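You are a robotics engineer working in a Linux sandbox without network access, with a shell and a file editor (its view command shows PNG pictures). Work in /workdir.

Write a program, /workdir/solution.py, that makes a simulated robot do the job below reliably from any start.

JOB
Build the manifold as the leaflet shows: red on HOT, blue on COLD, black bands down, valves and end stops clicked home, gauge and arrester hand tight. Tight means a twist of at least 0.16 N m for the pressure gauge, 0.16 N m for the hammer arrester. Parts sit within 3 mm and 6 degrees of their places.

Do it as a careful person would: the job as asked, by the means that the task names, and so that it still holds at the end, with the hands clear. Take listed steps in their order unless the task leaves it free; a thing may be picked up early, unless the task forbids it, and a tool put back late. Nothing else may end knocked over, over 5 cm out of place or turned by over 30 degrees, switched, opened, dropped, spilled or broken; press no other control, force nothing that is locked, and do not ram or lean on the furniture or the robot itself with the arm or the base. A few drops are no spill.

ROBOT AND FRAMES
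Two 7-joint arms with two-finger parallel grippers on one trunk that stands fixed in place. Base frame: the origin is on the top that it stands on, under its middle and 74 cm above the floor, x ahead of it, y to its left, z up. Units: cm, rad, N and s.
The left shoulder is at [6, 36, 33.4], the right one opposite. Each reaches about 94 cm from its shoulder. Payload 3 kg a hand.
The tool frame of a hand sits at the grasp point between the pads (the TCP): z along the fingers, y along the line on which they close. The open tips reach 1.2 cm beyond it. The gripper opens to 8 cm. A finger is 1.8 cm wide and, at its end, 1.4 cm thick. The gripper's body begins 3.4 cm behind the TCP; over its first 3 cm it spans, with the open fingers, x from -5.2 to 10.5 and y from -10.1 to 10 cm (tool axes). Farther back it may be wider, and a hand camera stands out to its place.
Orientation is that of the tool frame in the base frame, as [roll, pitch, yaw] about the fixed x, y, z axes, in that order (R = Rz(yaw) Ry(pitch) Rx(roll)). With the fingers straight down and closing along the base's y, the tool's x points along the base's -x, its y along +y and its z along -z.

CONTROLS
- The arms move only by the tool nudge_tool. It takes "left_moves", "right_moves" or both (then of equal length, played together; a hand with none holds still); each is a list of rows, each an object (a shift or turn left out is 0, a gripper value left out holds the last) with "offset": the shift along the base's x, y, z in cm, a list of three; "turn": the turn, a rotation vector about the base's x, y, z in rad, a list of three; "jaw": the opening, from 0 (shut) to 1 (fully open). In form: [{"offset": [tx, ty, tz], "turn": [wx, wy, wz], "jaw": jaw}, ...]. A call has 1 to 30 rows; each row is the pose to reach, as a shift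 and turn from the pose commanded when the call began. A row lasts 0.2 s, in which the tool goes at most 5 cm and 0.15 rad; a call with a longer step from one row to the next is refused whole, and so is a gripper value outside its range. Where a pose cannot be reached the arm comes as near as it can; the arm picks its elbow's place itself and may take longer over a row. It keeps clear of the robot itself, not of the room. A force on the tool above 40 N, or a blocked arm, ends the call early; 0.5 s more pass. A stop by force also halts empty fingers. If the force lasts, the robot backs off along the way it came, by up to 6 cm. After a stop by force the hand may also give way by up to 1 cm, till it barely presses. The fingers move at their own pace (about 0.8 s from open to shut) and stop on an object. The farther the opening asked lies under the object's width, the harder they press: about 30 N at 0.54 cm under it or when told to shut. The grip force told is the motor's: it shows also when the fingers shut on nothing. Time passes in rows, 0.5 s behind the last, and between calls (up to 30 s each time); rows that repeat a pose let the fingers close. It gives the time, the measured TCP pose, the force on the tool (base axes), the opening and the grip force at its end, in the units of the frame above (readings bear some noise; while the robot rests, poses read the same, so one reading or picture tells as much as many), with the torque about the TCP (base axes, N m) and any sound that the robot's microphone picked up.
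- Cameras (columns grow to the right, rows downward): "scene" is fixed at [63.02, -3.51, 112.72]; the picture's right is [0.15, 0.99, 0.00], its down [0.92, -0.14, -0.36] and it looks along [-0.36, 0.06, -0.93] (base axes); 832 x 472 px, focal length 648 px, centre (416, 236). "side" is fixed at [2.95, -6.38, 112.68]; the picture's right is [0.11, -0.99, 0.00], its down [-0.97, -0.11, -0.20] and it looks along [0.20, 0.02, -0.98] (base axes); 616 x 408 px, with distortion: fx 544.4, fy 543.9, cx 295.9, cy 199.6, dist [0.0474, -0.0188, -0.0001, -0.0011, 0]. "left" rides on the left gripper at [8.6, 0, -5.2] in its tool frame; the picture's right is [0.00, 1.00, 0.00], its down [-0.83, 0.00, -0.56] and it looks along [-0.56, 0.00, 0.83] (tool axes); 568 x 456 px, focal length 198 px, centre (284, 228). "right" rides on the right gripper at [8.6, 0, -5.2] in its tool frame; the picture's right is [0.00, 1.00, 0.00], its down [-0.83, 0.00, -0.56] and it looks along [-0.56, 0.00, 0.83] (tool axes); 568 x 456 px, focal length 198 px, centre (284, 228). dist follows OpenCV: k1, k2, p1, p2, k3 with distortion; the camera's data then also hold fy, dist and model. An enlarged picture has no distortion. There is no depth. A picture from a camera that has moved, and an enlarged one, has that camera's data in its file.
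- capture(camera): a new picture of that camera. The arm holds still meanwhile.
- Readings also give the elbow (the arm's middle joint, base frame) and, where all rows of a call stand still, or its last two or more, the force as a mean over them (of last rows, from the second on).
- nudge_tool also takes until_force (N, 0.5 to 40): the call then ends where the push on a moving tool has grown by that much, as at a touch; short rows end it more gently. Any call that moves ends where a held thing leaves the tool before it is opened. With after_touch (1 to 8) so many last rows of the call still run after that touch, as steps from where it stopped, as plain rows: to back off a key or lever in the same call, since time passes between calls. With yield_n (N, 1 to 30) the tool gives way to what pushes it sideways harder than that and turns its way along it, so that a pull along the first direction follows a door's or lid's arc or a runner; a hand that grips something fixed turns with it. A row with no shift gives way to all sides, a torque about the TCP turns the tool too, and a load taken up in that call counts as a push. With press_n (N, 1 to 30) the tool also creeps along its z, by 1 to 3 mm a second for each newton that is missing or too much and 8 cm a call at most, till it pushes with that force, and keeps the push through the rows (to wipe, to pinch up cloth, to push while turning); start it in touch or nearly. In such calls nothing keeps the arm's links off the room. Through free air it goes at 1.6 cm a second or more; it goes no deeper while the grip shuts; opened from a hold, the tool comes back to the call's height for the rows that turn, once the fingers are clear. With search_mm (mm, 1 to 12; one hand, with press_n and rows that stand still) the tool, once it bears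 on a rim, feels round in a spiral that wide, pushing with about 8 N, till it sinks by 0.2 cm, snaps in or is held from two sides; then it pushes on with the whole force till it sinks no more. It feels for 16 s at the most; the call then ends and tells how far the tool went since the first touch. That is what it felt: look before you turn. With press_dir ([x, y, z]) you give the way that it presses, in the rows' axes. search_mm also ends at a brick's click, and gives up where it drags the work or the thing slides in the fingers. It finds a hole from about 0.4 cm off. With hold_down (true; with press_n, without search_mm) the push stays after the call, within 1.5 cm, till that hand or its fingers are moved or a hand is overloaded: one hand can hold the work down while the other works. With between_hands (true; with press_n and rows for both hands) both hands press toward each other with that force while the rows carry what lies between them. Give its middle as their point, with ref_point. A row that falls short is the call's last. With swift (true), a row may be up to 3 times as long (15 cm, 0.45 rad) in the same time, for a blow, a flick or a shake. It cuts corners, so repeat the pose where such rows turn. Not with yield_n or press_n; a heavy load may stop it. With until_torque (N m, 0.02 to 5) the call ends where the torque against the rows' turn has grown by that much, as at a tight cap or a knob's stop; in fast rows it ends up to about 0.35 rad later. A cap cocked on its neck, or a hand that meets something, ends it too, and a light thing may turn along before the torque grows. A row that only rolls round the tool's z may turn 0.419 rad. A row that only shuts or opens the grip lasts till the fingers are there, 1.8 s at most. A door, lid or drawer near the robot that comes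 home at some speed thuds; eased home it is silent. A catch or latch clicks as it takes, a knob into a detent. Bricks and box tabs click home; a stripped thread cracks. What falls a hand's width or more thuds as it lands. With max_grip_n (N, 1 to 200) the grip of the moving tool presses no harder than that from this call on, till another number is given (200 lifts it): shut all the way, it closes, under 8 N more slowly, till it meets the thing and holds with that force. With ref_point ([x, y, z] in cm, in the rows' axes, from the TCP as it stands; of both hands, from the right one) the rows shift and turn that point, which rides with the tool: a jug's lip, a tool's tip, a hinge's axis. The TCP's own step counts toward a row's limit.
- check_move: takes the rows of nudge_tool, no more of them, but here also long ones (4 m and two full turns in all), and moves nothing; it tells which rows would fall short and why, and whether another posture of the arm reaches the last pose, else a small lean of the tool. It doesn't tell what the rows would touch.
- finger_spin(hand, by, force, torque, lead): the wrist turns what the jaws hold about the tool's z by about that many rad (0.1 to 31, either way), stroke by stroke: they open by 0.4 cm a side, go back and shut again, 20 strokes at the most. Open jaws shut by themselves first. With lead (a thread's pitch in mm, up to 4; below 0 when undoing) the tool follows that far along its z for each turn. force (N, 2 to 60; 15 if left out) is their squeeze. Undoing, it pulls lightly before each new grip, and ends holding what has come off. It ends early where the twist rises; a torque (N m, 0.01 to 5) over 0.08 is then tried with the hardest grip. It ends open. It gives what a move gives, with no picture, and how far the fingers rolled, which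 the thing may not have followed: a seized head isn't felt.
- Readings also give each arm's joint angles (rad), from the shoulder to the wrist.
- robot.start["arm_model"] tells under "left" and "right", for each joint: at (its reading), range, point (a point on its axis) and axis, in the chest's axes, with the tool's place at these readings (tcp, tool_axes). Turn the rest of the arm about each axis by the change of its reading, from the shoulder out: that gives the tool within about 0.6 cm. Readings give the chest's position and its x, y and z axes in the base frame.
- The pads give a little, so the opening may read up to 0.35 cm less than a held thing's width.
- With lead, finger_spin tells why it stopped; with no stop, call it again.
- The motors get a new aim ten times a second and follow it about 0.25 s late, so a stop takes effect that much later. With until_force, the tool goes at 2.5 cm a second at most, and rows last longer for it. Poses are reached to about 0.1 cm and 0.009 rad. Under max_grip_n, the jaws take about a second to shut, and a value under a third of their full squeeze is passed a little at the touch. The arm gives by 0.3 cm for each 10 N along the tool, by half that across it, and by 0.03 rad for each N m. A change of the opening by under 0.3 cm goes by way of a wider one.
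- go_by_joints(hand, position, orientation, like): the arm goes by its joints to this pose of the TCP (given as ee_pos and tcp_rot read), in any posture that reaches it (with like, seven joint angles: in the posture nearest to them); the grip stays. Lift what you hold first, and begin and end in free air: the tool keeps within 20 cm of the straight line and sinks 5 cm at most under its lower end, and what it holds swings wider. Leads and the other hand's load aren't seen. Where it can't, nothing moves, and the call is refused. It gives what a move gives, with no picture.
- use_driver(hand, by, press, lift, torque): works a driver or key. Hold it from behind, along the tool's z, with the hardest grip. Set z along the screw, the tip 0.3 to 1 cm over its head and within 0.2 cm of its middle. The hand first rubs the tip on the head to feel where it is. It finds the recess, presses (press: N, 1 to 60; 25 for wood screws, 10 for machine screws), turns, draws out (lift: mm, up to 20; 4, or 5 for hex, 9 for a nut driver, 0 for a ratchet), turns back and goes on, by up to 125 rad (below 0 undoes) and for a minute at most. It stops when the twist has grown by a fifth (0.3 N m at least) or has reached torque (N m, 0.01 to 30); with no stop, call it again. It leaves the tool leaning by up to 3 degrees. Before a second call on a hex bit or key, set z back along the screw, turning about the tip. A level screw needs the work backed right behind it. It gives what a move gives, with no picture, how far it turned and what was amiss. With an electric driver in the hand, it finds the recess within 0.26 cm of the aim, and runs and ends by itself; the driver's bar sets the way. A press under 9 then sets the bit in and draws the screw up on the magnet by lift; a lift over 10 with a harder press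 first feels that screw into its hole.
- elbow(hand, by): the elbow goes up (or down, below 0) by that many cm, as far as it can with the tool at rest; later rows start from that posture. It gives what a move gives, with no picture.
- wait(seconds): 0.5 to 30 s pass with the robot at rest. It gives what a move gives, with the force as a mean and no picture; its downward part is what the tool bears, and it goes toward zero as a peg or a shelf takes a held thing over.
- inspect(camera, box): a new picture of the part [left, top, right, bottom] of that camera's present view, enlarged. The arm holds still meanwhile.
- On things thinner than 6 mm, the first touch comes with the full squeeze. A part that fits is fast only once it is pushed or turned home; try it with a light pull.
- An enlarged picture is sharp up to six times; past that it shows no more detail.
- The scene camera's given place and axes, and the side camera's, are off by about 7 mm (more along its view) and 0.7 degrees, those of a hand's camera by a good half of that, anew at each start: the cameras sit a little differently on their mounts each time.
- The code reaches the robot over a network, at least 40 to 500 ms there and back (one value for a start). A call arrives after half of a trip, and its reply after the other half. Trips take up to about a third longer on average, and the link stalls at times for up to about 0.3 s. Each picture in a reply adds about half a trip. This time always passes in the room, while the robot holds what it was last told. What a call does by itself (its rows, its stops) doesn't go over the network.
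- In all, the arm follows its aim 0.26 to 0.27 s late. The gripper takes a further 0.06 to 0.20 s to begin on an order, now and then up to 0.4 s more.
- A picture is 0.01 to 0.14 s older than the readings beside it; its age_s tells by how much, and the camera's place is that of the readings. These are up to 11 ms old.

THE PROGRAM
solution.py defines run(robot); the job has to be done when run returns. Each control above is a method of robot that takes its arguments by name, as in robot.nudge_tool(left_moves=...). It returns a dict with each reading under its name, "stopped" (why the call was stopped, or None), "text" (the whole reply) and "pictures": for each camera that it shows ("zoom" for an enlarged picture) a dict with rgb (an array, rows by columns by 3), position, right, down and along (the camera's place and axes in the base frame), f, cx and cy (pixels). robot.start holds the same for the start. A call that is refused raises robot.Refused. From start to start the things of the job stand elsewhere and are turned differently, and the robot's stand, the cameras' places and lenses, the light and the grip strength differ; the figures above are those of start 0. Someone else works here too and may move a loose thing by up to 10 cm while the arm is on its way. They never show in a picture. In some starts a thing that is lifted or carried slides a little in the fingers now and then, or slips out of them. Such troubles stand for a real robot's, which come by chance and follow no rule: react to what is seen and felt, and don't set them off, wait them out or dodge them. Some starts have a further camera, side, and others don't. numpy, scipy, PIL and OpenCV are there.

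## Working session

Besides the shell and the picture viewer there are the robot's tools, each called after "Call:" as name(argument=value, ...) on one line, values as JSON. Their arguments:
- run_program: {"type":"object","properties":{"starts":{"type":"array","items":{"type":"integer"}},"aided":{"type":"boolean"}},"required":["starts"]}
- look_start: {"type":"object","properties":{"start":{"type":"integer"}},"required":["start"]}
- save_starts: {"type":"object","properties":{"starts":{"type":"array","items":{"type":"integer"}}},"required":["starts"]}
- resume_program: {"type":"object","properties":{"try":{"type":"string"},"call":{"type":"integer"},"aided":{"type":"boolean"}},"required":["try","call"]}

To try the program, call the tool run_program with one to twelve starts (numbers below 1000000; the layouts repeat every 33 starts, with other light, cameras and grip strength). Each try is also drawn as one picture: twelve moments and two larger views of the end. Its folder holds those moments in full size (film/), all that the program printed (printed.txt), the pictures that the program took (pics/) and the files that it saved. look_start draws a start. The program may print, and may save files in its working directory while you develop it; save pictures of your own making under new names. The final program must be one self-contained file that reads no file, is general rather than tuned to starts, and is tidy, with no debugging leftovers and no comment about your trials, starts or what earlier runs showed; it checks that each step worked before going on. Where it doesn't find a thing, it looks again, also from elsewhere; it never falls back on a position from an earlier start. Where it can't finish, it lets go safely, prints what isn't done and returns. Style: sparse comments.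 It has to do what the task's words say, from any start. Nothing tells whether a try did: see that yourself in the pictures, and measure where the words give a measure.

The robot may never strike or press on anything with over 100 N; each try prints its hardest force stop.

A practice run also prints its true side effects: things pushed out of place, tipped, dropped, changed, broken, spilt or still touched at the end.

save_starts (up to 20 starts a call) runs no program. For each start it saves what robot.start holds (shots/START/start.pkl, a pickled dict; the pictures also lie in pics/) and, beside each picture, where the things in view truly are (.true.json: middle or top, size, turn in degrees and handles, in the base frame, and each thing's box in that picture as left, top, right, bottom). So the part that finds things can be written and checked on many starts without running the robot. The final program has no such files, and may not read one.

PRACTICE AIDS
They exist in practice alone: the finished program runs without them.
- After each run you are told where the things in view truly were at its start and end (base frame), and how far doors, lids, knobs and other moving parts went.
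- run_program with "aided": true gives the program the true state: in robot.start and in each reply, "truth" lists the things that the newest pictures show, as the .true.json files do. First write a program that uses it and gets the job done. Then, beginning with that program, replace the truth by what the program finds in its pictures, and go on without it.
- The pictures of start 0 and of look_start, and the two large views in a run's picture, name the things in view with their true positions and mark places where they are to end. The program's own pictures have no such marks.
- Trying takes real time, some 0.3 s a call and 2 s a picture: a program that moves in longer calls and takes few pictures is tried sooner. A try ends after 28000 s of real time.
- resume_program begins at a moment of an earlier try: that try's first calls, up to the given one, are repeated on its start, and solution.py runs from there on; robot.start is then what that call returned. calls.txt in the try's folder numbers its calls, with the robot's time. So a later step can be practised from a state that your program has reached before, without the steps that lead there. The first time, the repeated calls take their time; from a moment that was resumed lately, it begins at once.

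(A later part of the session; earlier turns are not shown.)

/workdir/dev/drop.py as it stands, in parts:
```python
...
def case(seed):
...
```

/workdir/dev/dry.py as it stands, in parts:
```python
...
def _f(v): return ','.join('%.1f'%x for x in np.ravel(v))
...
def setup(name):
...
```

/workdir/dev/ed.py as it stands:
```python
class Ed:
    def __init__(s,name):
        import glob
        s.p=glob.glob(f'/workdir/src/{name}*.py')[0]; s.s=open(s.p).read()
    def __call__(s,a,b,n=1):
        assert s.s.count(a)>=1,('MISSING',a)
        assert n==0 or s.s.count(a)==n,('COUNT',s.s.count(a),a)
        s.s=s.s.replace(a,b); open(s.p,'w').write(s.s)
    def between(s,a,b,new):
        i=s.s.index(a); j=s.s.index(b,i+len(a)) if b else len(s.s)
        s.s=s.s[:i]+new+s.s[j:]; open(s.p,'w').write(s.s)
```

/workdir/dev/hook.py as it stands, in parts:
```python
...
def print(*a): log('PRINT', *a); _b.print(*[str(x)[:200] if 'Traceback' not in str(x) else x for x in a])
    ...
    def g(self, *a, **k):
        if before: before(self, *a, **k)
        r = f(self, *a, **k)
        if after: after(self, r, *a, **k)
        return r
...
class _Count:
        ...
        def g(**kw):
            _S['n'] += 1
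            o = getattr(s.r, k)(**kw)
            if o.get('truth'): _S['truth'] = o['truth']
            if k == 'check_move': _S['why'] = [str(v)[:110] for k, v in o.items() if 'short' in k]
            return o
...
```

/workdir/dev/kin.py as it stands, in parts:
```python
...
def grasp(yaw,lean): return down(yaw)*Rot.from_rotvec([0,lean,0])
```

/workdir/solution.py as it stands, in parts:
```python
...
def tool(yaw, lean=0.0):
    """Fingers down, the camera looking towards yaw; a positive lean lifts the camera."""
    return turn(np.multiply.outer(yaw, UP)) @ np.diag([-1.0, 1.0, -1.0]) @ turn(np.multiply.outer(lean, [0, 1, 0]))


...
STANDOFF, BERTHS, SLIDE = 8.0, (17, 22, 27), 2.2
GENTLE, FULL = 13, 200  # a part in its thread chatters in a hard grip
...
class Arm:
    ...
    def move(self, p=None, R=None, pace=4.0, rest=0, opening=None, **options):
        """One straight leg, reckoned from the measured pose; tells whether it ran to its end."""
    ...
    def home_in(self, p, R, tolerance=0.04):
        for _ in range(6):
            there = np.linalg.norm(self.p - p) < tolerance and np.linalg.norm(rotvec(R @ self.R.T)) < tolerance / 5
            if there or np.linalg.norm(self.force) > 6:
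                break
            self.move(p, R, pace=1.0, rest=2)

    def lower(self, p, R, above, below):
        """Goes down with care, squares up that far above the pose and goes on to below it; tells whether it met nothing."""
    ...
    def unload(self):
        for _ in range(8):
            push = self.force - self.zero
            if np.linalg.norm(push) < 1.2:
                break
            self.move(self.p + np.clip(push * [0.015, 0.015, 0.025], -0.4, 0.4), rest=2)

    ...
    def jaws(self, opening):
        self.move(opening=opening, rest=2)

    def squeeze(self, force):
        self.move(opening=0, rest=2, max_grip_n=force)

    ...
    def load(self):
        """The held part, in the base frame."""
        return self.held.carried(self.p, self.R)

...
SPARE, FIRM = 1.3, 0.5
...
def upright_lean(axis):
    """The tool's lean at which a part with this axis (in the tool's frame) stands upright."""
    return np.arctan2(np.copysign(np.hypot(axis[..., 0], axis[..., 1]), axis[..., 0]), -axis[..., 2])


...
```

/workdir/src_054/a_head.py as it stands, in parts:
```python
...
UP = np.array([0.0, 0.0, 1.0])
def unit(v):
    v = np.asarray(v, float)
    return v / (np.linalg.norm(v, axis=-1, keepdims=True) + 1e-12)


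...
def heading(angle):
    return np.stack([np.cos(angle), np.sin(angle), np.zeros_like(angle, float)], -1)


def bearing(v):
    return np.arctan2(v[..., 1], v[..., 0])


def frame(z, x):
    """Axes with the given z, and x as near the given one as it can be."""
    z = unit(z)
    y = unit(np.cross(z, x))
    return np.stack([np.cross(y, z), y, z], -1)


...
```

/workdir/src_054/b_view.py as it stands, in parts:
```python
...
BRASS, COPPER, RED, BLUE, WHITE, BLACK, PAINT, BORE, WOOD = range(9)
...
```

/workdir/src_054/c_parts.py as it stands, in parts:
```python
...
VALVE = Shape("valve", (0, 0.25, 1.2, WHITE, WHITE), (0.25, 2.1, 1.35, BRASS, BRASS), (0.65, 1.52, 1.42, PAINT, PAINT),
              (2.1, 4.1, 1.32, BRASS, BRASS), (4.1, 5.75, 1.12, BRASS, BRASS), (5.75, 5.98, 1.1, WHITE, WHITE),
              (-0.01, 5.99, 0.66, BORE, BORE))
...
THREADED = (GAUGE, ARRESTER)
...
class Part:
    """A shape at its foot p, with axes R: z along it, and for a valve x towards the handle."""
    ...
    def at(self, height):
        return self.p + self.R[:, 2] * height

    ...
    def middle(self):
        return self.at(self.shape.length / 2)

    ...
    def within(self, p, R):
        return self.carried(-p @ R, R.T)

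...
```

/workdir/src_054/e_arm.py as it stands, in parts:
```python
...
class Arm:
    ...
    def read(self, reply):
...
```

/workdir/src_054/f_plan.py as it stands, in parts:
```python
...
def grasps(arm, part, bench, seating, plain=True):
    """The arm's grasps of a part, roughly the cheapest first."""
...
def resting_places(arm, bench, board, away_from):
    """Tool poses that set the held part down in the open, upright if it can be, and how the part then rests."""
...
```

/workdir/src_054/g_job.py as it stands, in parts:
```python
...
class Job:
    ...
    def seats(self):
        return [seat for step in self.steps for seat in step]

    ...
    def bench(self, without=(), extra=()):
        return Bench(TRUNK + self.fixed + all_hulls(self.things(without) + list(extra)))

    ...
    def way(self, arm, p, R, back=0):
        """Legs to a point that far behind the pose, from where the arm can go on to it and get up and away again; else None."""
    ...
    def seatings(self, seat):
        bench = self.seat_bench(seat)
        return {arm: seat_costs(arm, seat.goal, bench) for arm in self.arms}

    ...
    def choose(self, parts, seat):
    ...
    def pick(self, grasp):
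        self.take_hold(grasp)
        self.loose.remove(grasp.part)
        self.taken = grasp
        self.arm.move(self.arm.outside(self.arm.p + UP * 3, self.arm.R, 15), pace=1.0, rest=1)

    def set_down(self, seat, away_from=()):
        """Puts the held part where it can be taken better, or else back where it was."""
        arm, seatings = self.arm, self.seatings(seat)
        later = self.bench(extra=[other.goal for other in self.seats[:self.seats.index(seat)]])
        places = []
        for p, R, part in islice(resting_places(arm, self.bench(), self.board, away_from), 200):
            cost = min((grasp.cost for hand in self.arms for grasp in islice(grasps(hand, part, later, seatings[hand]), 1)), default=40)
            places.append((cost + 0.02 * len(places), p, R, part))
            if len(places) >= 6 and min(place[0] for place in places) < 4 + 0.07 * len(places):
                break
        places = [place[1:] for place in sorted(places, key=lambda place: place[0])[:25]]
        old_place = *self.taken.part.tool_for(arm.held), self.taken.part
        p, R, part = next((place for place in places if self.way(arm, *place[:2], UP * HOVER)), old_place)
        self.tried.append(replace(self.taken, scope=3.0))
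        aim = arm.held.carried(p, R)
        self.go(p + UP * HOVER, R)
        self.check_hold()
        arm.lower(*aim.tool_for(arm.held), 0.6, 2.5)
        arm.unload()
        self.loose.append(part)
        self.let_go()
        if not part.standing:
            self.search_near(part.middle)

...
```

```bash
cd /workdir; grep -h "  put .*l1\.[1-4]" runs/054_start*/log.txt | cut -c1-120; cut -c1-230 runs/054_start345/log.txt | grep -v "joints\|unwind\|->" | grep -A14 "TOPPLE gau" ; cut -c1-230 runs/054_start334/log.txt | grep -v "joints\|unwind\|->" | grep -A12 "TOPPLE arr"; cut -c1-200 runs/054_start345/log.txt | grep -B4 "passed its"
```

```text
[275 355]   put rval(15.50,-6.01,0.00 m0.87) y-1.05 l1.19
[1017 1342]   put rris(63.53,-33.96,0.00 m0.88) y-1.31 l1.25
[362 613]   put rval(58.49,-32.01,0.00 m0.81) y-1.05 l1.24
[812 1130]   put rval(22.46,42.01,0.90 m0.84) y-0.52 l1.20
[1498 2080]   put rris(58.54,-33.95,0.00 m0.96) y-1.05 l1.26
[910 1262] TOPPLE gau(40.30,25.11,5.25 ax 0.19,-0.40,0.90 m0.97)
[910 1262] PRINT gauge on COLD: test topple of the gauge
[925 1279] search 40.81,24.01,2.00 14 views 128 3 [1, 1, 3, 6, 6] gau(45.58,26.40,1.33 ax -0.36,-0.79,0.50 m0.91) arr(45.97,35.44,0.90 m0.95) bval(32.60,26.06,0.90 m0.76) missing []
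[927 1282] GRASP left gau(45.58,26.40,1.33 ax -0.36,-0.79,0.50 m0.91) y-1.80 l0.60 cost 11.2 open 6.2
[938 1298]   held gau(1.85,0.00,4.52 ax -0.42,-0.00,-0.91 m0.93) w 4.96
[946 1305]   hold v134 False d 0.00,0.00,0.00 -0.00,-0.00,-0.00 m0.93 y-2.67 l-0.44
[946 1305]   insert gauge on COLD False 0.00,0.06,4.09
[946 1305] set_down 0
[952 1313]   hold v135 False d 0.00,0.00,0.00 -0.00,-0.00,-0.00 m0.93 y-2.62 l-0.44
[960 1326]   touch 12.54,-2.01,-0.06 F -0.49,-0.13,0.37
[962 1329]   put gau(12.51,-2.00,0.00 m0.93) y-2.62 l-0.44
[977 1353] inspect v138 gauge on COLD False None
[977 1353] inspect v138 valve 1 on HOT True d -0.01,-0.00,0.10 r -0.27,0.08,-1.61 m0.74 | T 0.01,-0.01,0.13 y-90 t0
[977 1353] inspect v138 valve 2 on HOT True d 0.03,-0.01,-0.03 r 0.34,0.01,-0.58 m0.72 | T -0.01,-0.01,0.03 y-90 t1
[977 1353] inspect v138 valve 3 on HOT True d -0.01,-0.01,-0.02 r 0.73,0.07,-0.01 m0.78 | T -0.03,-0.01,0.03 y-91 t0
[421 579] TOPPLE arr(49.92,40.00,5.32 ax 0.31,-0.31,0.90 m0.82)
[421 579] PRINT arrester on HOT: test topple of the arrester
[422 580]   heard thud, thud
[435 595] search 51.47,38.46,2.00 14 views 56 3 [1, 0, 3, 6, 6] gau(50.95,27.22,0.90 m0.89) bval(39.53,33.83,0.90 m0.81) missing ['arrester on HOT']
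[491 655] search 37.49,-1.49,0.00 60 views 59 12 [1, 0, 3, 6, 6] end(19.81,-23.22,1.23 ax -1.00,0.01,-0.04 m0.74) missing ['arrester on HOT']
[507 678] inspect v73 arrester on HOT False None
[562 742] search 37.49,-1.49,0.00 60 views 74 12 [1, 0, 3, 6, 6] end(19.81,-23.20,1.26 ax -1.00,0.02,-0.05 m0.67) missing ['arrester on HOT']
[579 768] inspect v88 arrester on HOT False None
[636 834] search 37.49,-1.49,0.00 60 views 89 12 [1, 0, 3, 6, 6] end(19.80,-23.23,1.15 ax -1.00,0.02,0.00 m0.65) missing ['arrester on HOT']
[652 861]   track -0.05,-0.04,0.00 -0.0015
[652 861] inspect v103 arrester on HOT False None
[710 922] search 37.49,-1.49,0.00 60 views 104 12 [1, 0, 3, 6, 6] end(19.76,-23.20,1.22 ax -1.00,0.01,-0.02 m0.71) missing ['arrester on HOT']
[710 922] PRINT STUCK no arrester is in sight and in reach
[280 392]   touch 37.38,-1.56,9.46 F -0.37,-1.23,0.08
[297 414]   insert valve 2 on HOT True 0.08,-0.06,0.16
[300 417] GRASP left rval(29.47,40.03,2.67 ax -0.87,0.47,-0.13 m0.76) y-0.49 l0.40 cost 26.7 open 3.7
[309 431]   stopped: stopped in row 3 (left hand): the held thing left the tool; the commanded pose is now the measured one
[310 432]   stopped: stopped in row 2 (left hand): the force on the tool passed its limit at 40 N (the readings are from after the stop); the commanded pose is now the mea
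```

```bash
cd /workdir; python3 - <<'E'
exec(open('/workdir/dev/ed.py').read())
e=Ed('f_')
e("    stands = (-1.0 < standing) & (standing < 1.3) & (","    stands = (np.abs(standing) < 1.0) & (")
E
(K="range(2,8)" timeout 400 python3 dev/drop.py 100 125 > v/d1.txt 2>&1 &  K="[1,1,2,3,4,5,14,15,17,19]" timeout 400 python3 dev/drop.py 125 150 > v/d2.txt 2>&1; wait); cat v/d1.txt v/d2.txt | grep -v "puts 0"; timeout 150 python3 dev/dry.py 048_start340 | tail -3
```

```text
101 341 val 4.7,38.0,2.3 ax 0.7,-0.7,0.0 ok puts 2 6s
102 352 val -2.9,29.6,2.3 ax 0.8,-0.6,0.0 ok puts 3 9s
104 45 val -1.9,39.7,2.3 ax 0.9,0.3,0.0 ok puts 2 8s
105 340 val 4.3,31.2,2.3 ax -1.0,-0.1,0.0 ok puts 3 9s
106 87 val 2.7,37.1,2.3 ax 0.6,0.8,0.0 ok puts 3 10s
108 331 val -6.3,45.1,2.3 ax 1.0,-0.0,0.0 ok puts 3 8s
112 338 val 1.1,33.7,2.3 ax 0.5,-0.9,0.0 ok puts 2 8s
115 36 val -11.3,38.5,2.3 ax 1.0,0.0,0.0 ok puts 2 7s
116 339 val -11.2,31.1,3.9 ax -0.0,-0.0,-1.0 ok puts 2 8s
118 345 val -0.1,36.0,3.9 ax -0.0,-0.0,-1.0 ok puts 3 12s
119 347 val -9.2,36.5,2.3 ax 1.0,0.1,0.0 ok puts 1 2s
120 341 val -6.7,37.2,2.3 ax -0.9,-0.4,0.0 ok puts 4 13s
121 340 val -5.6,39.7,3.9 ax -0.0,-0.0,-1.0 ok puts 5 21s
122 51 val -9.1,39.5,2.3 ax -1.0,-0.0,0.0 ok puts 4 12s
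123 331 val -4.4,30.3,2.3 ax 0.9,-0.5,0.0 ok puts 2 6s
126 340 arr 11.4,30.9,2.3 ax -1.0,0.2,0.0 ok puts 1 4s
127 89 end -19.2,-30.8,1.3 ax -0.0,-0.0,-1.0 ok puts 1 3s
130 45 val -11.8,40.9,2.3 ax -1.0,0.3,0.0 ok puts 2 7s
131 352 val -4.5,40.2,2.3 ax -0.0,-1.0,0.0 ok puts 9 25s
133 87 arr 17.9,29.0,2.3 ax 0.2,-1.0,0.0 ok puts 1 5s
135 352 end -17.5,-23.1,1.1 ax -0.9,-0.3,0.0 ok puts 1 2s
137 89 val -0.4,24.4,3.9 ax -0.0,-0.0,-1.0 ok puts 3 8s
139 352 end 16.9,-12.6,2.0 ax 1.0,-0.1,0.0 ok puts 1 2s
140 36 end -7.7,-24.2,2.0 ax -1.0,-0.2,0.0 ok puts 1 3s
141 345 end 1.6,-23.8,2.0 ax 0.2,-1.0,0.0 ok puts 1 2s
144 341 val -5.6,47.3,2.3 ax 1.0,-0.1,0.0 ok puts 5 14s
146 61 val -6.3,23.5,2.3 ax 0.5,0.8,0.0 ok puts 4 18s
148 335 val -3.9,29.0,3.9 ax -0.0,-0.0,-1.0 ok puts 4 28s
149 341 end -4.6,-39.2,2.1 ax -0.0,-0.0,-1.0 ok puts 1 3s
048_start340 ok 443 calls 15 s
```

```bash
cd /workdir; (V=1 K="range(2,8)" timeout 400 python3 dev/drop.py 122,120,105,106 > v/d1.txt 2>&1 &  V=1 K="[1,1,2,3,4,5,14,15,17,19]" timeout 400 python3 dev/drop.py 131,146 > v/d2.txt 2>&1; wait); cat v/d1.txt v/d2.txt | cut -c1-170
```

```text
122 51 val -9.1,39.5,2.3 ax -1.0,-0.0,0.0 ok puts 4 14s
   val(23.4,38.0,2.4 ax -1.0,-0.0,-0.1) l 27.2 (0.03, 0.45) 3.7,-0.0,3.4 mg 3.33 -> put 38.4,30.0,2.4 0.3,1.0,-0.1 (-1.83, 0.27)
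   val(38.4,30.0,2.4 ax 0.3,1.0,-0.1) l 20.0 (1.31, 0.6) -0.2,-0.0,0.4 mg 9.00 -> put 44.4,32.0,2.4 1.0,0.0,-0.1 (0.0, 0.48)
   val(44.4,32.0,2.4 ax 1.0,0.0,-0.1) l 20.0 (0.0, 0.5) -0.2,0.0,0.4 mg 9.00 -> put 58.4,32.0,1.5 0.7,0.7,-0.1 (0.79, 0.38)
   val(58.4,32.0,1.5 ax 0.7,0.7,-0.1) l 18.1 (0.59, 0.85) -0.1,0.6,0.5 mg 9.00 -> put 60.4,36.1,3.0  (-2.36, -0.79)
   val(60.4,36.1,3.0) l 0.9 (0.79, 0.0) -0.0,-0.0,0.0 mg 9.00 -> in valve 3 on HOT (-1.64, 0.0)

120 341 val -6.7,37.2,2.3 ax -0.9,-0.4,0.0 ok puts 4 14s
   val(31.5,32.0,3.9) l 2.4 (-0.79, 0.45) -0.1,-0.0,0.2 mg 10.30 -> put 56.4,38.0,3.0  (0.26, 0.45)
   val(25.8,35.7,2.4 ax -0.9,-0.4,-0.1) l 22.2 (0.39, 0.55) 3.5,-0.0,2.7 mg 5.83 -> put 36.4,30.0,2.4 0.3,1.0,-0.1 (-1.83, 0.37)
   val(36.4,30.0,2.4 ax 0.3,1.0,-0.1) l 20.0 (1.31, 0.6) -0.7,0.0,0.0 mg 9.00 -> put 26.4,38.0,2.4 1.0,-0.3,-0.1 (-0.26, 0.48)
   val(26.4,38.0,2.4 ax 1.0,-0.3,-0.1) l 11.3 (-0.26, 0.9) -0.3,-0.0,0.2 mg 10.07 -> put 34.4,36.0,3.9  (-2.36, -0.76)
   val(34.4,36.0,3.9) l 2.4 (-1.13, 0.45) -0.1,0.0,0.2 mg 9.00 -> in valve 3 on HOT (-0.25, 0.45)

105 340 val 4.3,31.2,2.3 ax -1.0,-0.1,0.0 ok puts 3 10s
   val(36.8,29.7,2.4 ax -1.0,-0.1,-0.1) l 21.2 (0.12, 0.05) 4.1,-0.0,0.7 mg 9.00 -> put 34.4,26.0,2.4 0.3,1.0,-0.1 (-1.83, 0.17)
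   val(34.4,26.0,2.4 ax 0.3,1.0,-0.1) l 19.5 (1.31, 0.65) -3.8,0.0,-1.9 mg 9.00 -> put 28.4,34.0,2.4 1.0,-0.3,-0.1 (-0.26, 0.53)
   val(28.4,34.0,2.4 ax 1.0,-0.3,-0.1) l 11.3 (-0.26, 0.9) -0.3,0.0,0.2 mg 12.16 -> put 30.4,26.0,3.9  (-2.09, -0.76)
   val(30.4,26.0,3.9) l 2.5 (-1.13, 0.45) -0.1,0.0,0.2 mg 11.39 -> in valve 3 on COLD (2.43, 0.45)

106 87 val 2.7,37.1,2.3 ax 0.6,0.8,0.0 ok puts 3 12s
   val(40.2,30.6,2.4 ax 0.6,0.8,-0.1) l 20.3 (0.87, 0.55) -4.0,-0.0,-1.8 mg 9.00 -> put 15.5,-13.0,1.5 1.0,0.0,-0.1 (0.0, 0.13)
   val(15.5,-13.0,1.5 ax 1.0,0.0,-0.1) r 19.6 (0.0, 0.65) -3.8,0.0,-1.9 mg 4.76 -> put 63.5,-36.9,1.5 0.5,-0.9,-0.1 (-1.05, 0.53)
   val(63.5,-36.9,1.5 ax 0.5,-0.9,-0.1) r 9.3 (-1.05, 0.95) -0.4,0.0,0.5 mg 9.00 -> put 65.5,-38.9,3.0  (0.79, -0.74)
   val(65.5,-38.9,3.0) r 0.0 (0.7, 0.0) -0.0,-0.0,0.0 mg 9.00 -> in valve 3 on HOT (1.39, -0.0)

131 352 val -4.5,40.2,2.3 ax -0.0,-1.0,0.0 ok puts 9 28s
   val(28.0,38.7,2.4 ax -0.0,-1.0,-0.1) l 29.4 (1.33, 0.5) 3.0,-0.3,2.5 mg 4.59 -> put 48.5,36.0,2.4 0.0,-1.0,-0.1 (1.57, 0.62)
   val(48.5,36.0,2.4 ax 0.0,-1.0,-0.1) l 19.3 (-1.57, 0.25) -4.4,0.0,-0.6 mg 9.00 -> put 58.5,36.0,1.5 0.5,-0.9,-0.1 (-1.05, 0.03)
   val(58.5,36.0,1.5 ax 0.5,-0.9,-0.1) l 19.2 (-1.05, 0.3) -4.3,-0.0,-0.8 mg 9.00 -> put 56.5,38.0,1.5 0.7,-0.7,-0.1 (-0.79, 0.08)
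   val(56.5,38.0,1.5 ax 0.7,-0.7,-0.1) l 19.1 (-0.79, 0.4) -4.2,0.0,-1.2 mg 9.00 -> put 56.5,38.0,1.5 0.7,-0.7,-0.1 (-0.79, 0.08)
   val(56.5,38.0,1.5 ax 0.7,-0.7,-0.1) l 23.2 (-0.79, 0.1) -0.2,-0.0,0.4 mg 9.00 -> put 36.5,32.0,2.4 0.5,0.9,-0.1 (1.05, -0.0)
   val(36.5,32.0,2.4 ax 0.5,0.9,-0.1) l 20.3 (1.05, 0.65) -0.6,0.0,0.1 mg 9.00 -> put 10.5,16.0,1.5 0.5,-0.9,-0.1 (-1.05, 0.53)
   val(10.5,16.0,1.5 ax 0.5,-0.9,-0.1) l 20.7 (-1.05, 0.65) -3.8,0.0,-1.9 mg 3.14 -> put 10.5,-8.0,1.5 1.0,0.3,-0.1 (0.26, 0.53)
   val(10.5,-8.0,1.5 ax 1.0,0.3,-0.1) r 20.0 (0.26, 0.75) -3.6,0.0,-1.9 mg 8.64 -> put 58.5,-30.0,1.5 0.5,-0.9,-0.1 (-1.05, 0.63)
   val(58.5,-30.0,1.5 ax 0.5,-0.9,-0.1) r 11.5 (-1.05, 0.9) -0.3,0.0,0.2 mg 9.00 -> put 60.5,-32.0,3.0  (1.05, -0.76)
   val(60.5,-32.0,3.0) r 0.0 (1.05, 0.0) -0.0,-0.0,0.0 mg 9.00 -> in valve 3 on HOT (1.47, -0.0)

146 61 val -6.3,23.5,2.3 ax 0.5,0.8,0.0 ok puts 4 21s
   val(36.5,32.0,3.9) l 1.4 (-0.44, 0.15) -0.0,-0.0,0.1 mg 9.00 -> put 61.4,38.0,3.0  (0.79, 0.14)
   val(29.0,32.0,3.9) l 2.7 (-0.87, 0.6) -0.1,-0.0,0.2 mg 9.01 -> put 39.4,38.0,3.9  (0.0, 0.6)
   val(29.0,25.0,3.9) l 2.5 (-1.05, 0.45) -0.1,-0.0,0.2 mg 9.64 -> put 15.5,-2.0,3.0  (-0.79, 0.45)
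   val(31.1,22.0,2.4 ax 0.5,0.8,-0.1) l 11.5 (1.0, 0.9) -0.3,0.0,0.2 mg 9.00 -> put 35.5,26.0,3.9  (-2.36, -0.76)
   val(35.5,26.0,3.9) l 1.4 (0.26, 0.15) -0.0,0.0,0.1 mg 9.00 -> in valve 3 on HOT (-2.19, 0.15)
```

```bash
cd /workdir; python3 - <<'E'
exec(open('/workdir/dev/ed.py').read())
e=Ed('f_')
e("                    axis = unit(part.R[:, 2] * ([1, 1, 0] if lying else UP))\n","                    axis = unit(heading(bearing(part.R[:, 2])) - UP * grip.sag if lying else part.R[:, 2] * UP)\n")
e('''    the tilt that it rights itself from, and the height of a shoulder that the pads must stay over."""''','''    the tilt that it rights itself from, the height of a shoulder that the pads must stay over, and its slope when lying."""''')
e("    shoulder: float = -9.0\n","    shoulder: float = -9.0\n    sag: float = 0.0\n")
e("2.36, 0.08, 4.15),","2.36, 0.08, 4.15, 0.12),")
E
(K="range(2,8)" timeout 400 python3 dev/drop.py 101,102,104,105,106,108,112,115,116,118,119,120,121,122,123 > v/d1.txt 2>&1 &  K="[1,1,2,3,4,5,14,15,17,19]" timeout 400 python3 dev/drop.py 130,131,137,144,146,148,150,151,152,153,154,155,156,157,158,159,160 > v/d2.txt 2>&1; wait); cat v/d1.txt v/d2.txt | grep -v "puts 0"
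```

```text
101 341 val 4.7,38.0,2.3 ax 0.7,-0.7,0.0 ok puts 5 14s
102 352 val -2.9,29.6,2.3 ax 0.8,-0.6,0.0 ok puts 3 9s
104 45 val -1.9,39.7,2.3 ax 0.9,0.3,0.0 ok puts 10 43s
105 340 val 4.3,31.2,2.3 ax -1.0,-0.1,0.0 ok puts 3 9s
106 87 val 2.7,37.1,2.3 ax 0.6,0.8,0.0 ok puts 9 36s
108 331 val -6.3,45.1,2.3 ax 1.0,-0.0,0.0 ok puts 4 13s
112 338 val 1.1,33.7,2.3 ax 0.5,-0.9,0.0 ok puts 2 7s
115 36 val -11.3,38.5,2.3 ax 1.0,0.0,0.0 ok puts 14 53s
116 339 val -11.2,31.1,3.9 ax -0.0,-0.0,-1.0 ok puts 2 10s
118 345 val -0.1,36.0,3.9 ax -0.0,-0.0,-1.0 ok puts 3 13s
119 347 val -9.2,36.5,2.3 ax 1.0,0.1,0.0 ok puts 1 3s
120 341 val -6.7,37.2,2.3 ax -0.9,-0.4,0.0 ok puts 4 14s
121 340 val -5.6,39.7,3.9 ax -0.0,-0.0,-1.0 STUCK too much went wrong with the valve 3 on HOT puts 18 65s
122 51 val -9.1,39.5,2.3 ax -1.0,-0.0,0.0 STUCK too much went wrong with the valve 3 on HOT puts 18 61s
123 331 val -4.4,30.3,2.3 ax 0.9,-0.5,0.0 ok puts 2 5s
130 45 val -11.8,40.9,2.3 ax -1.0,0.3,0.0 ok puts 3 12s
131 352 val -4.5,40.2,2.3 ax -0.0,-1.0,0.0 STUCK too much went wrong with the valve 3 on HOT puts 18 56s
137 89 val -0.4,24.4,3.9 ax -0.0,-0.0,-1.0 STUCK too much went wrong with the valve 3 on HOT puts 18 92s
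144 341 val -5.6,47.3,2.3 ax 1.0,-0.1,0.0 ok puts 5 16s
146 61 val -6.3,23.5,2.3 ax 0.5,0.8,0.0 ok puts 4 21s
148 335 val -3.9,29.0,3.9 ax -0.0,-0.0,-1.0 ok puts 5 34s
150 87 val -1.8,27.5,2.3 ax 0.4,-0.9,0.0 ok puts 2 8s
151 45 end -16.2,-29.2,2.0 ax -0.2,1.0,0.0 ok puts 1 3s
152 39 val 2.9,40.7,2.3 ax 0.2,-1.0,0.0 ok puts 14 42s
157 331 end 16.6,-15.4,2.0 ax -0.8,-0.6,0.0 ok puts 1 3s
158 347 arr 17.4,34.7,2.3 ax -0.3,-1.0,0.0 ok puts 1 5s
159 61 val -11.7,39.4,2.3 ax -0.7,0.7,0.0 STUCK too much went wrong with the valve 3 on HOT puts 17 62s
```

```bash
cd /workdir; cat > dev/t_lv.py <<'E'
import sys; argv=sys.argv; sys.argv=['x']
exec(open('/workdir/dev/dry.py').read())
j=setup('051_start340')
j.loose=[p for p in j.loose if p.shape not in (VALVE,*THREADED)]
for s in j.seats[:4]: s.part,s.fast=s.goal,True
seat=j.seats[4]; st=j.seatings(seat)
for xy in ([28,36,.9],[58,-30,0]):
 for sag,h in ((0,1.42),(.12,1.42),(.12,1.5)):
  ax=unit(heading(-.26 if xy[1]>0 else -1.05)-UP*sag); q=Part(VALVE,xy+UP*h-3*ax,frame(ax,np.cross(UP,ax)),RED); a=j.arms[xy[1]<0]
  print(sag,h,[(plain,'%.1f'%g.cost,yl(g.R),_f(q.within(g.p,g.R).at(5.6)),'%.2f'%(g.p[2]-xy[2])) for plain in (True,False) for g in islice(grasps(a,q,j.bench(),st[a],plain),1)])
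E
timeout 500 python3 dev/t_lv.py; V=1 K="range(2,8)" timeout 100 python3 dev/drop.py 101 | cut -c1-170
```

```text
0 1.42 [(True, '10.9', (-0.26, 0.85), '-0.3,-0.0,0.0', '1.65'), (False, '10.9', (-0.26, 0.85), '-0.2,-0.0,0.0', '1.61')]
0.12 1.42 [(True, '11.6', (-0.26, 0.9), '-0.6,-0.0,0.0', '1.58'), (False, '11.6', (-0.26, 0.9), '-0.7,-0.0,0.0', '1.69')]
0.12 1.5 [(True, '11.5', (-0.26, 0.9), '-0.6,-0.0,0.0', '1.66'), (False, '11.5', (-0.26, 0.9), '-0.5,-0.0,0.0', '1.58')]
0 1.42 [(True, '6.0', (-1.05, 0.95), '-0.6,-0.0,0.0', '1.91'), (False, '6.0', (-1.05, 0.95), '-0.7,-0.0,0.0', '2.03')]
0.12 1.42 [(True, '11.6', (-1.05, 0.9), '-0.6,0.0,0.0', '1.58'), (False, '10.6', (-1.05, 0.95), '-0.7,0.0,0.4', '1.92')]
0.12 1.5 [(True, '10.4', (-1.05, 0.95), '-0.6,0.0,0.4', '1.88'), (False, '10.5', (-1.05, 0.95), '-0.7,0.0,0.4', '2.00')]
101 341 val 4.7,38.0,2.3 ax 0.7,-0.7,0.0 ok puts 5 13s
   val(37.2,36.5,2.4 ax 0.7,-0.7,-0.1) l 19.0 (-0.82, 0.55) -4.0,-0.0,-1.8 mg 9.00 -> put 58.4,38.0,1.5 0.5,-0.9,-0.1 (-1.05, 0.13)
   val(58.4,38.0,1.5 ax 0.5,-0.9,-0.1) l 19.2 (-1.05, 0.35) -4.3,0.0,-1.0 mg 9.00 -> put 58.4,38.0,1.5 0.5,-0.9,-0.1 (-1.05, 0.13)
   val(58.4,38.0,1.5 ax 0.5,-0.9,-0.1) l 23.2 (-1.05, 0.1) -0.2,0.0,0.4 mg 9.00 -> put 58.4,38.0,1.5 0.5,-0.9,-0.1 (-1.05, -0.02)
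   val(58.4,38.0,1.5 ax 0.5,-0.9,-0.1) l 29.8 (2.09, 0.3) 4.0,-0.0,1.8 mg 9.00 -> put 32.4,40.0,2.4 -0.3,-1.0,-0.1 (1.31, 0.22)
   val(32.4,40.0,2.4 ax -0.3,-1.0,-0.1) l 12.8 (-1.83, 0.9) -0.3,0.0,0.2 mg 3.88 -> put 28.4,36.0,3.9  (-2.62, -0.76)
   val(28.4,36.0,3.9) l 3.6 (1.05, 0.75) -0.2,-0.0,0.2 mg 6.68 -> in valve 3 on COLD (-1.14, 0.75)
```

```bash
cd /workdir; cat > dev/t_lv.py <<'E'
import sys; a0=sys.argv; sys.argv=['x']
exec(open('/workdir/dev/drop.py').read())
name,j,seat,q=case(int(a0[1])); st=j.seatings(seat)
j.pick(j.choose([j.loose[-1]],seat)); a=j.arm; print()
t=time.time(); out=[]
for n,(p,R,part) in enumerate(resting_places(a,j.bench(),j.board,())):
    gs=[(round(float(g.cost),1),h.name,yl(g.R)) for h in j.arms for g in islice(grasps(h,part,j.bench(),st[h]),1)]
    out.append((min(gs,default=(40,)),n,_f(part.middle),_f(part.R[:,2]),bool(j.way(a,p,R,UP*3)) if min(gs,default=(40,))[0]<18 else None))
print(len(out),time.time()-t)
for o in sorted(out)[:8]: print(o)
print(sorted({o[2] for o in out}))
print([_f(p.middle) for p in j.loose if p.middle[1]>0])
E
K="range(2,8)" timeout 500 python3 dev/t_lv.py 101;K="range(2,8)" timeout 500 python3 dev/t_lv.py 122
```

```text
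   val(37.2,36.5,2.4 ax 0.7,-0.7,-0.1) l 19.0 (-0.82, 0.55) -4.0,-0.0,-1.8 mg 9.00
81 1.7675859928131104
((20.2, 'left', (-1.05, 0.3)), 30, '34.4,30.0,2.3', '0.5,-0.9,-0.1', None)
((20.2, 'left', (-0.79, 0.35)), 31, '34.4,30.0,2.3', '0.7,-0.7,-0.1', None)
((20.2, 'left', (-0.26, 0.55)), 49, '34.4,36.0,2.3', '1.0,-0.3,-0.1', None)
((20.2, 'left', (0.0, 0.6)), 35, '34.4,32.0,2.3', '1.0,0.0,-0.1', None)
((20.2, 'left', (0.0, 0.6)), 50, '34.4,34.0,2.3', '1.0,0.0,-0.1', None)
((20.3, 'left', (-1.05, 0.1)), 1, '58.4,38.0,1.4', '0.5,-0.9,-0.1', None)
((20.3, 'left', (-0.26, 0.3)), 46, '34.4,34.0,2.3', '1.0,-0.3,-0.1', None)
((20.3, 'left', (0.52, 0.35)), 32, '34.4,30.0,2.3', '0.9,0.5,-0.1', None)
['10.5,4.0,1.4', '10.5,6.0,1.4', '22.5,-20.0,2.3', '24.5,-20.0,2.3', '24.5,-22.0,2.3', '26.5,-20.0,2.3', '26.5,-22.0,2.3', '28.5,-20.0,2.3', '28.5,-22.0,2.3', '32.4,24.0,2.3', '34.4,24.0,2.3', '34.4,26.0,2.3', '34.4,28.0,2.3', '34.4,30.0,2.3', '34.4,32.0,2.3', '34.4,34.0,2.3', '34.4,36.0,2.3', '34.4,38.0,2.3', '36.4,28.0,2.3', '36.4,30.0,2.3', '36.4,32.0,2.3', '36.4,34.0,2.3', '36.4,36.0,2.3', '36.4,38.0,2.3', '36.4,40.0,2.3', '38.4,32.0,2.3', '44.4,32.0,2.3', '46.4,30.0,2.3', '46.4,32.0,2.3', '46.4,34.0,2.3', '48.4,32.0,2.3', '48.4,34.0,2.3', '48.4,36.0,2.3', '48.4,38.0,2.3', '48.4,40.0,2.3', '54.4,36.0,1.4', '54.4,40.0,1.4', '56.4,34.0,1.4', '56.4,36.0,1.4', '56.4,40.0,1.4', '56.4,42.0,1.4', '58.4,36.0,1.4', '58.4,38.0,1.4', '58.4,40.0,1.4', '58.4,42.0,1.4']
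[]
   val(23.4,38.0,2.4 ax -1.0,-0.0,-0.1) l 27.2 (0.03, 0.45) 3.7,-0.0,3.4 mg 3.33
106 1.885666847229004
((20.3, 'left', (-1.83, 0.25)), 37, '58.4,40.1,1.4', '-0.3,-1.0,-0.1', None)
((20.3, 'left', (-1.57, 0.15)), 0, '56.4,36.0,1.4', '0.0,-1.0,-0.1', None)
((20.3, 'left', (-1.57, 0.25)), 31, '48.4,36.0,2.3', '0.0,-1.0,-0.1', None)
((20.3, 'left', (-1.57, 0.25)), 68, '46.4,34.0,2.3', '0.0,-1.0,-0.1', None)
((20.3, 'left', (1.31, 0.65)), 63, '38.4,30.0,2.3', '0.3,1.0,-0.1', None)
((20.3, 'left', (1.57, 0.6)), 44, '48.4,36.0,2.3', '-0.0,1.0,-0.1', None)
((20.4, 'left', (-1.83, 0.05)), 1, '56.4,36.0,1.4', '-0.3,-1.0,-0.1', None)
((20.4, 'left', (-1.57, 0.0)), 7, '56.4,34.0,1.4', '0.0,-1.0,-0.1', None)
['10.5,-0.0,1.4', '10.5,-10.0,1.4', '10.5,-12.0,1.4', '10.5,-14.0,1.4', '10.5,-16.0,1.4', '10.5,16.0,1.4', '10.5,18.0,1.4', '10.5,6.0,1.4', '10.5,8.0,1.4', '12.5,-0.0,1.4', '12.5,-6.0,1.4', '12.5,-8.0,1.4', '18.5,-20.0,2.3', '20.5,-18.0,2.3', '20.5,-20.0,2.3', '20.5,-22.0,2.3', '22.5,-18.0,2.3', '22.5,-20.0,2.3', '22.5,-22.0,2.3', '24.5,-16.0,2.3', '24.5,-24.0,2.3', '26.5,-22.0,2.3', '30.5,-20.0,2.3', '30.5,-22.0,2.3', '30.5,-24.0,2.3', '30.5,26.0,2.3', '32.4,38.0,2.3', '34.4,36.0,2.3', '34.4,38.0,2.3', '34.5,24.0,2.3', '34.5,26.0,2.3', '34.5,28.0,2.3', '36.4,30.0,2.3', '36.4,32.0,2.3', '36.4,34.0,2.3', '36.4,36.0,2.3', '36.4,42.0,2.3', '36.5,28.0,2.3', '38.4,30.0,2.3', '38.4,40.0,2.3', '40.5,22.0,2.3', '44.4,32.0,2.3', '46.4,32.0,2.3', '46.4,34.0,2.3', '46.4,36.0,2.3', '46.4,40.0,2.3', '46.4,42.0,2.3', '46.5,28.0,2.3', '48.4,36.0,2.3', '48.4,40.0,2.3', '48.5,26.0,2.3', '48.5,28.0,2.3', '54.4,30.0,1.4', '54.4,32.0,1.4', '54.4,34.0,1.4', '54.4,36.0,1.4', '54.4,40.0,1.4', '54.4,42.0,1.4', '56.4,32.0,1.4', '56.4,34.0,1.4', '56.4,36.0,1.4', '56.4,38.0,1.4', '56.4,40.0,1.4', '56.4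,42.0,1.4', '58.4,32.1,1.4', '58.4,34.1,1.4', '58.4,36.1,1.4', '58.4,40.1,1.4', '58.4,44.1,1.4', '60.4,32.1,1.4', '60.4,36.1,1.4', '60.4,40.1,1.4', '60.4,44.1,1.4']
['24.0,25.0,3.9', '31.5,32.0,3.9', '24.0,32.0,3.9']
```

```bash
cd /workdir; cut -c1-150 runs/054_start331/log.txt | grep -m2 -A1 GRASP
cat > dev/x_tilt.py <<'E'

def run(robot):
    arm = Arm(robot, "left")
    def valve(near):
        r = robot.capture(camera="scene")
        ts = [t for t in r["truth"] if "valve" in t["name"]]
        return min(ts, key=lambda t: np.linalg.norm(np.array(t["centre"])[:2] - near[:2]))
    t = valve(arm.p)
    foot = np.array(t["centre"]) - 0.5 * heading(np.radians(t["yaw"] - 90)); foot[2] = 0.9
    arm.held = Part(VALVE, foot, np.eye(3)).within(arm.p, arm.R)
    spot = np.array([35, 42.5, 0.9]) if foot[1] > 35 else np.array([35, 25, 0.9])
    for tilt, yaw in ((.2, 0), (-.2, .8), (.26, -.8), (-.26, .8), (.26, -.8), (.26, .8), (-.3, -.8), (.3, .8), (.34, -.8), (-.34, 0)):
        arm.move(arm.p + UP * 2)
        y0 = bearing(arm.R[:, 1]) - np.pi / 2
        R = tool(-0.3, upright_lean(arm.held.R[:, 2]) + tilt)
        p = spot - R @ arm.held.p + UP * 1.2 * abs(np.sin(tilt))
        arm.move(p + UP * 2, R, rest=2)
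        arm.lower(p, R, 0.6, 2.5); arm.unload(); arm.held = None
        arm.jaws(arm.width + SPARE); arm.move(arm.p - STANDOFF * arm.R[:, 2], pace=2.0)
        arm.move(arm.p + [0, -14, 10], rest=2)
        t = valve(spot)
        print(tilt, t["centre"], t["yaw"], t["tilt"])
        if t["tilt"] > 10: return
        foot = np.array(t["centre"]) - 0.5 * heading(np.radians(t["yaw"] - 90)); foot[2] = 0.9
        R = tool(yaw - .3, 0.4); p = foot + UP * 5.6
        arm.move(p - 6 * R[:, 2], R, rest=2); arm.move(p, R, pace=1, rest=2); arm.home_in(p, R, .1); arm.jaws(2.36); arm.squeeze(FULL)
        arm.held = Part(VALVE, foot, np.eye(3)).within(arm.p, arm.R)
E
cat src/[a-y]_*.py dev/x_tilt.py > solution.py; python3 -c "
import json,glob; print(json.load(open(glob.glob('/workdir/shots/0/pics/*scene*.true.json')[0]))[:8][-1])" 2>&1 | cut -c1-400
```

```text
[120 161] GRASP left rval(36.17,39.50,0.90 m0.75) y-0.52 l0.15 cost 0.9 open 3.7
[131 177]   held rval(-0.80,0.00,5.45 ax 0.15,0.00,-0.99 m0.90) w 2.34
--
[161 213] GRASP left rval(33.32,26.14,0.90 m0.69) y-0.44 l0.30 cost 1.8 open 3.7
[171 228]   held rval(-1.62,-0.00,5.37 ax 0.30,0.00,-0.95 m0.97) w 2.35
Traceback (most recent call last):
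  File "<string>", line 2, in <module>
    import json,glob; print(json.load(open(glob.glob('/workdir/shots/0/pics/*scene*.true.json')[0]))[:8][-1])
                            ~~~~~~~~~~~~~~~~~~~~~~~~~~~~~~~~~~~~~~~~~~~~~~~~~~~~~~~~~~~~~~~~~~~~~~~~^^^^
KeyError: slice(None, 8, None)
```

Call:
resume_program(try="054_start331", call=131, aided=true)

```text
start 331: the program ran to its end; ended at 423 s after 166 calls; force stops 0; side effects: none; picture: runs/055_start331/film.png
truly, at the start (base frame, cm): red riser pipe middle [45.0, -34.5, 4.8], turned -90.0 degrees; blue riser pipe middle [45.0, -27.5, 4.8], turned -90.0 degrees; blue riser pipe middle [45.0, -20.5, 4.8], turned -90.0 degrees; red riser pipe middle [37.5, -34.5, 4.8], turned -90.0 degrees; blue riser pipe middle [37.5, -27.5, 4.8], turned -90.0 degrees; red riser pipe middle [37.5, -20.5, 4.8], turned -90.0 degrees; red stop valve middle [23.5, 39.0, 3.9], turned -90.0 degrees; blue stop valve middle [23.5, 32.0, 3.9], turned -90.0 degrees; blue stop valve middle [23.5, 25.0, 3.9], turned -90.0 degrees; red stop valve middle [35.9, 39.1, 3.9], turned -34.0 degrees; blue stop valve middle [32.4, 32.0, 3.9], turned -69.0 degrees; red stop valve middle [33.8, 26.2, 3.9], turned 97.0 degrees; push-fit end stop middle [18.3, -21.4, 2.2], turned 159.0 degrees; push-fit end stop middle [22.5, -27.5, 2.2], turned -90.0 degrees; push-fit end stop middle [4.1, -19.1, 1.3], turned 39.0 degrees; push-fit end stop middle [48.4, -18.2, 2.2], turned -23.0 degrees
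truly, at the end (base frame, cm): red riser pipe middle [45.0, -34.5, 4.8], turned -90.0 degrees; blue riser pipe middle [45.0, -27.5, 4.8], turned -90.0 degrees; blue riser pipe middle [45.0, -20.5, 4.8], turned -90.0 degrees; red riser pipe middle [37.5, -34.5, 4.8], turned -90.0 degrees; blue riser pipe middle [37.5, -27.5, 4.8], turned -90.0 degrees; red riser pipe middle [37.5, -20.5, 4.8], turned -90.0 degrees; red stop valve middle [23.5, 39.0, 3.9], turned -90.0 degrees; blue stop valve middle [23.5, 32.0, 3.9], turned -90.0 degrees; blue stop valve middle [23.5, 25.0, 3.9], turned -90.0 degrees; red stop valve middle [31.2, 41.5, 2.8], turned -80.0 degrees; blue stop valve middle [32.4, 32.0, 3.9], turned -69.0 degrees; red stop valve middle [33.8, 26.2, 3.9], turned 97.0 degrees; push-fit end stop middle [18.3, -21.4, 2.2], turned 159.0 degrees; push-fit end stop middle [22.5, -27.5, 2.2], turned -90.0 degrees; push-fit end stop middle [4.1, -19.1, 1.3], turned 39.0 degrees; push-fit end stop middle [48.4, -18.2, 2.2], turned -23.0 degrees
0.2 [34.8, 42.0, 3.9] -23.0 0
-0.2 [34.7, 42.1, 3.9] -23.0 0
0.26 [34.5, 42.2, 3.9] -68.0 0
-0.26 [34.7, 42.0, 3.9] -23.0 0
0.26 [34.4, 42.3, 3.9] -69.0 0
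0.26 [34.8, 42.1, 3.9] -24.0 0
-0.3 [34.5, 42.3, 3.9] -69.0 0
0.3 [34.8, 42.0, 3.9] -23.0 0
0.34 [31.2, 41.5, 2.8] -80.0 67
```

```bash
cd /workdir; python3 - <<'E'
exec(open('/workdir/dev/ed.py').read())
e=Ed('f_')
e("2.36, 0.08, 4.15, 0.12),","2.36, 0.24, 4.15, 0.12),")
e("        cost = (3 * np.abs(standing - goal - lean)","        cost = ((3 if lying else 6) * np.abs(standing - goal - lean)")
E
cat > dev/dd.sh <<'E'
(K="range(2,8)" timeout 400 python3 dev/drop.py 101,102,104,105,106,108,112,115,116,118,119,120,121,122,123 > v/d1.txt 2>&1 &  K="[1,1,2,3,4,5,14,15,17,19]" timeout 400 python3 dev/drop.py 130,131,137,144,146,148,150,151,152,157,158,159 > v/d2.txt 2>&1; wait); cat v/d1.txt v/d2.txt | awk '{printf "%s:%s%s ", $1, $(NF-1), ($7=="ok"?"":"STUCK")}'; echo
E
sh dev/dd.sh
```

```text
101:2 102:2 104:2 105:2 106:2 108:2 112:1 115:2 116:2 118:2 119:1 120:3 121:5 122:2 123:1 130:2 131:6 137:3 144:4 146:4 148:4 150:2 151:1 152:5 157:1 158:1 159:4 
```

```bash
cd /workdir; python3 - <<'E'
exec(open('/workdir/dev/ed.py').read())
e=Ed('g_')
e('''        places = []
        for p, R, part in islice(''','''        self.tried.append(replace(self.taken, scope=3.0))
        places, visited = [], [grasp.part for grasp in self.tried if grasp.scope > 1 and not grasp.part.upright]
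        for p, R, part in islice(''')
e('''            places.append((cost + 0.02 * len(places), p, R, part))
''','''            cost += 3 * sum(np.linalg.norm(part.middle - other.middle) < 8 and part.R[:, 2] @ other.R[:, 2] > 0.7 for other in visited)
            places.append((cost + 0.02 * len(places), p, R, part))
''')
e('''old_place)
        self.tried.append(replace(self.taken, scope=3.0))
''','''old_place)
''')
E
sh dev/dd.sh; (K="range(2,8)" timeout 300 python3 dev/drop.py 200 240 > v/d1.txt 2>&1 &  K="[1,1,2,3,4,5,14,15,17,19]" timeout 300 python3 dev/drop.py 240 290 > v/d2.txt 2>&1; wait); cat v/d1.txt v/d2.txt | wc -l;  cat v/d1.txt v/d2.txt | grep -v "ok puts [0-3] "
```

```text
101:2 102:2 104:2 105:2 106:2 108:2 112:1 115:2 116:2 118:2 119:1 120:3 121:8 122:2 123:1 130:2 131:8 137:3 144:4 146:4 148:4 150:2 151:1 152:8 157:1 158:1 159:4 
78
201 340 val 0.0,42.3,3.9 ax -0.0,-0.0,-1.0 ok puts 7 29s
215 51 val -16.2,43.1,2.3 ax 0.1,1.0,0.0 STUCK no valve is in sight and in reach puts 0 4s
221 345 val -5.6,35.9,3.9 ax -0.0,-0.0,-1.0 ok puts 6 24s
227 347 val -7.7,43.6,2.3 ax -0.6,0.8,0.0 ok puts 5 29s
242 45 val -15.9,37.3,2.3 ax -0.4,0.9,0.0 ok puts 5 33s
245 53 val -14.5,35.8,2.3 ax -1.0,0.0,0.0 ok puts 9 46s
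247 341 val -11.2,38.5,2.3 ax -0.5,0.9,0.0 ok puts 5 27s
262 47 end 17.6,-4.7,2.0 ax 0.4,-0.9,0.0 STUCK no end stop is in sight and in reach puts 0 7s
269 46 val -15.4,27.9,2.3 ax 0.2,1.0,0.0 STUCK no valve is in sight and in reach puts 0 4s
278 87 val -14.6,37.1,2.3 ax -1.0,0.2,0.0 ok puts 4 25s
```

```bash
cd /workdir; timeout 250 python3 dev/dry.py 051_start354 047_start87 047_start89 2>&1 | grep "calls"; cat src/[a-y]_*.py > solution.py; python3 -c "import solution"; python3 -m pyflakes solution.py 2>&1 | head; rm -rf src_056; cp -r src src_056
```

```text
051_start354 ok 463 calls 20 s
047_start87 ok 449 calls 18 s
047_start89 ok 466 calls 19 s
python3.13: No module named pyflakes
```

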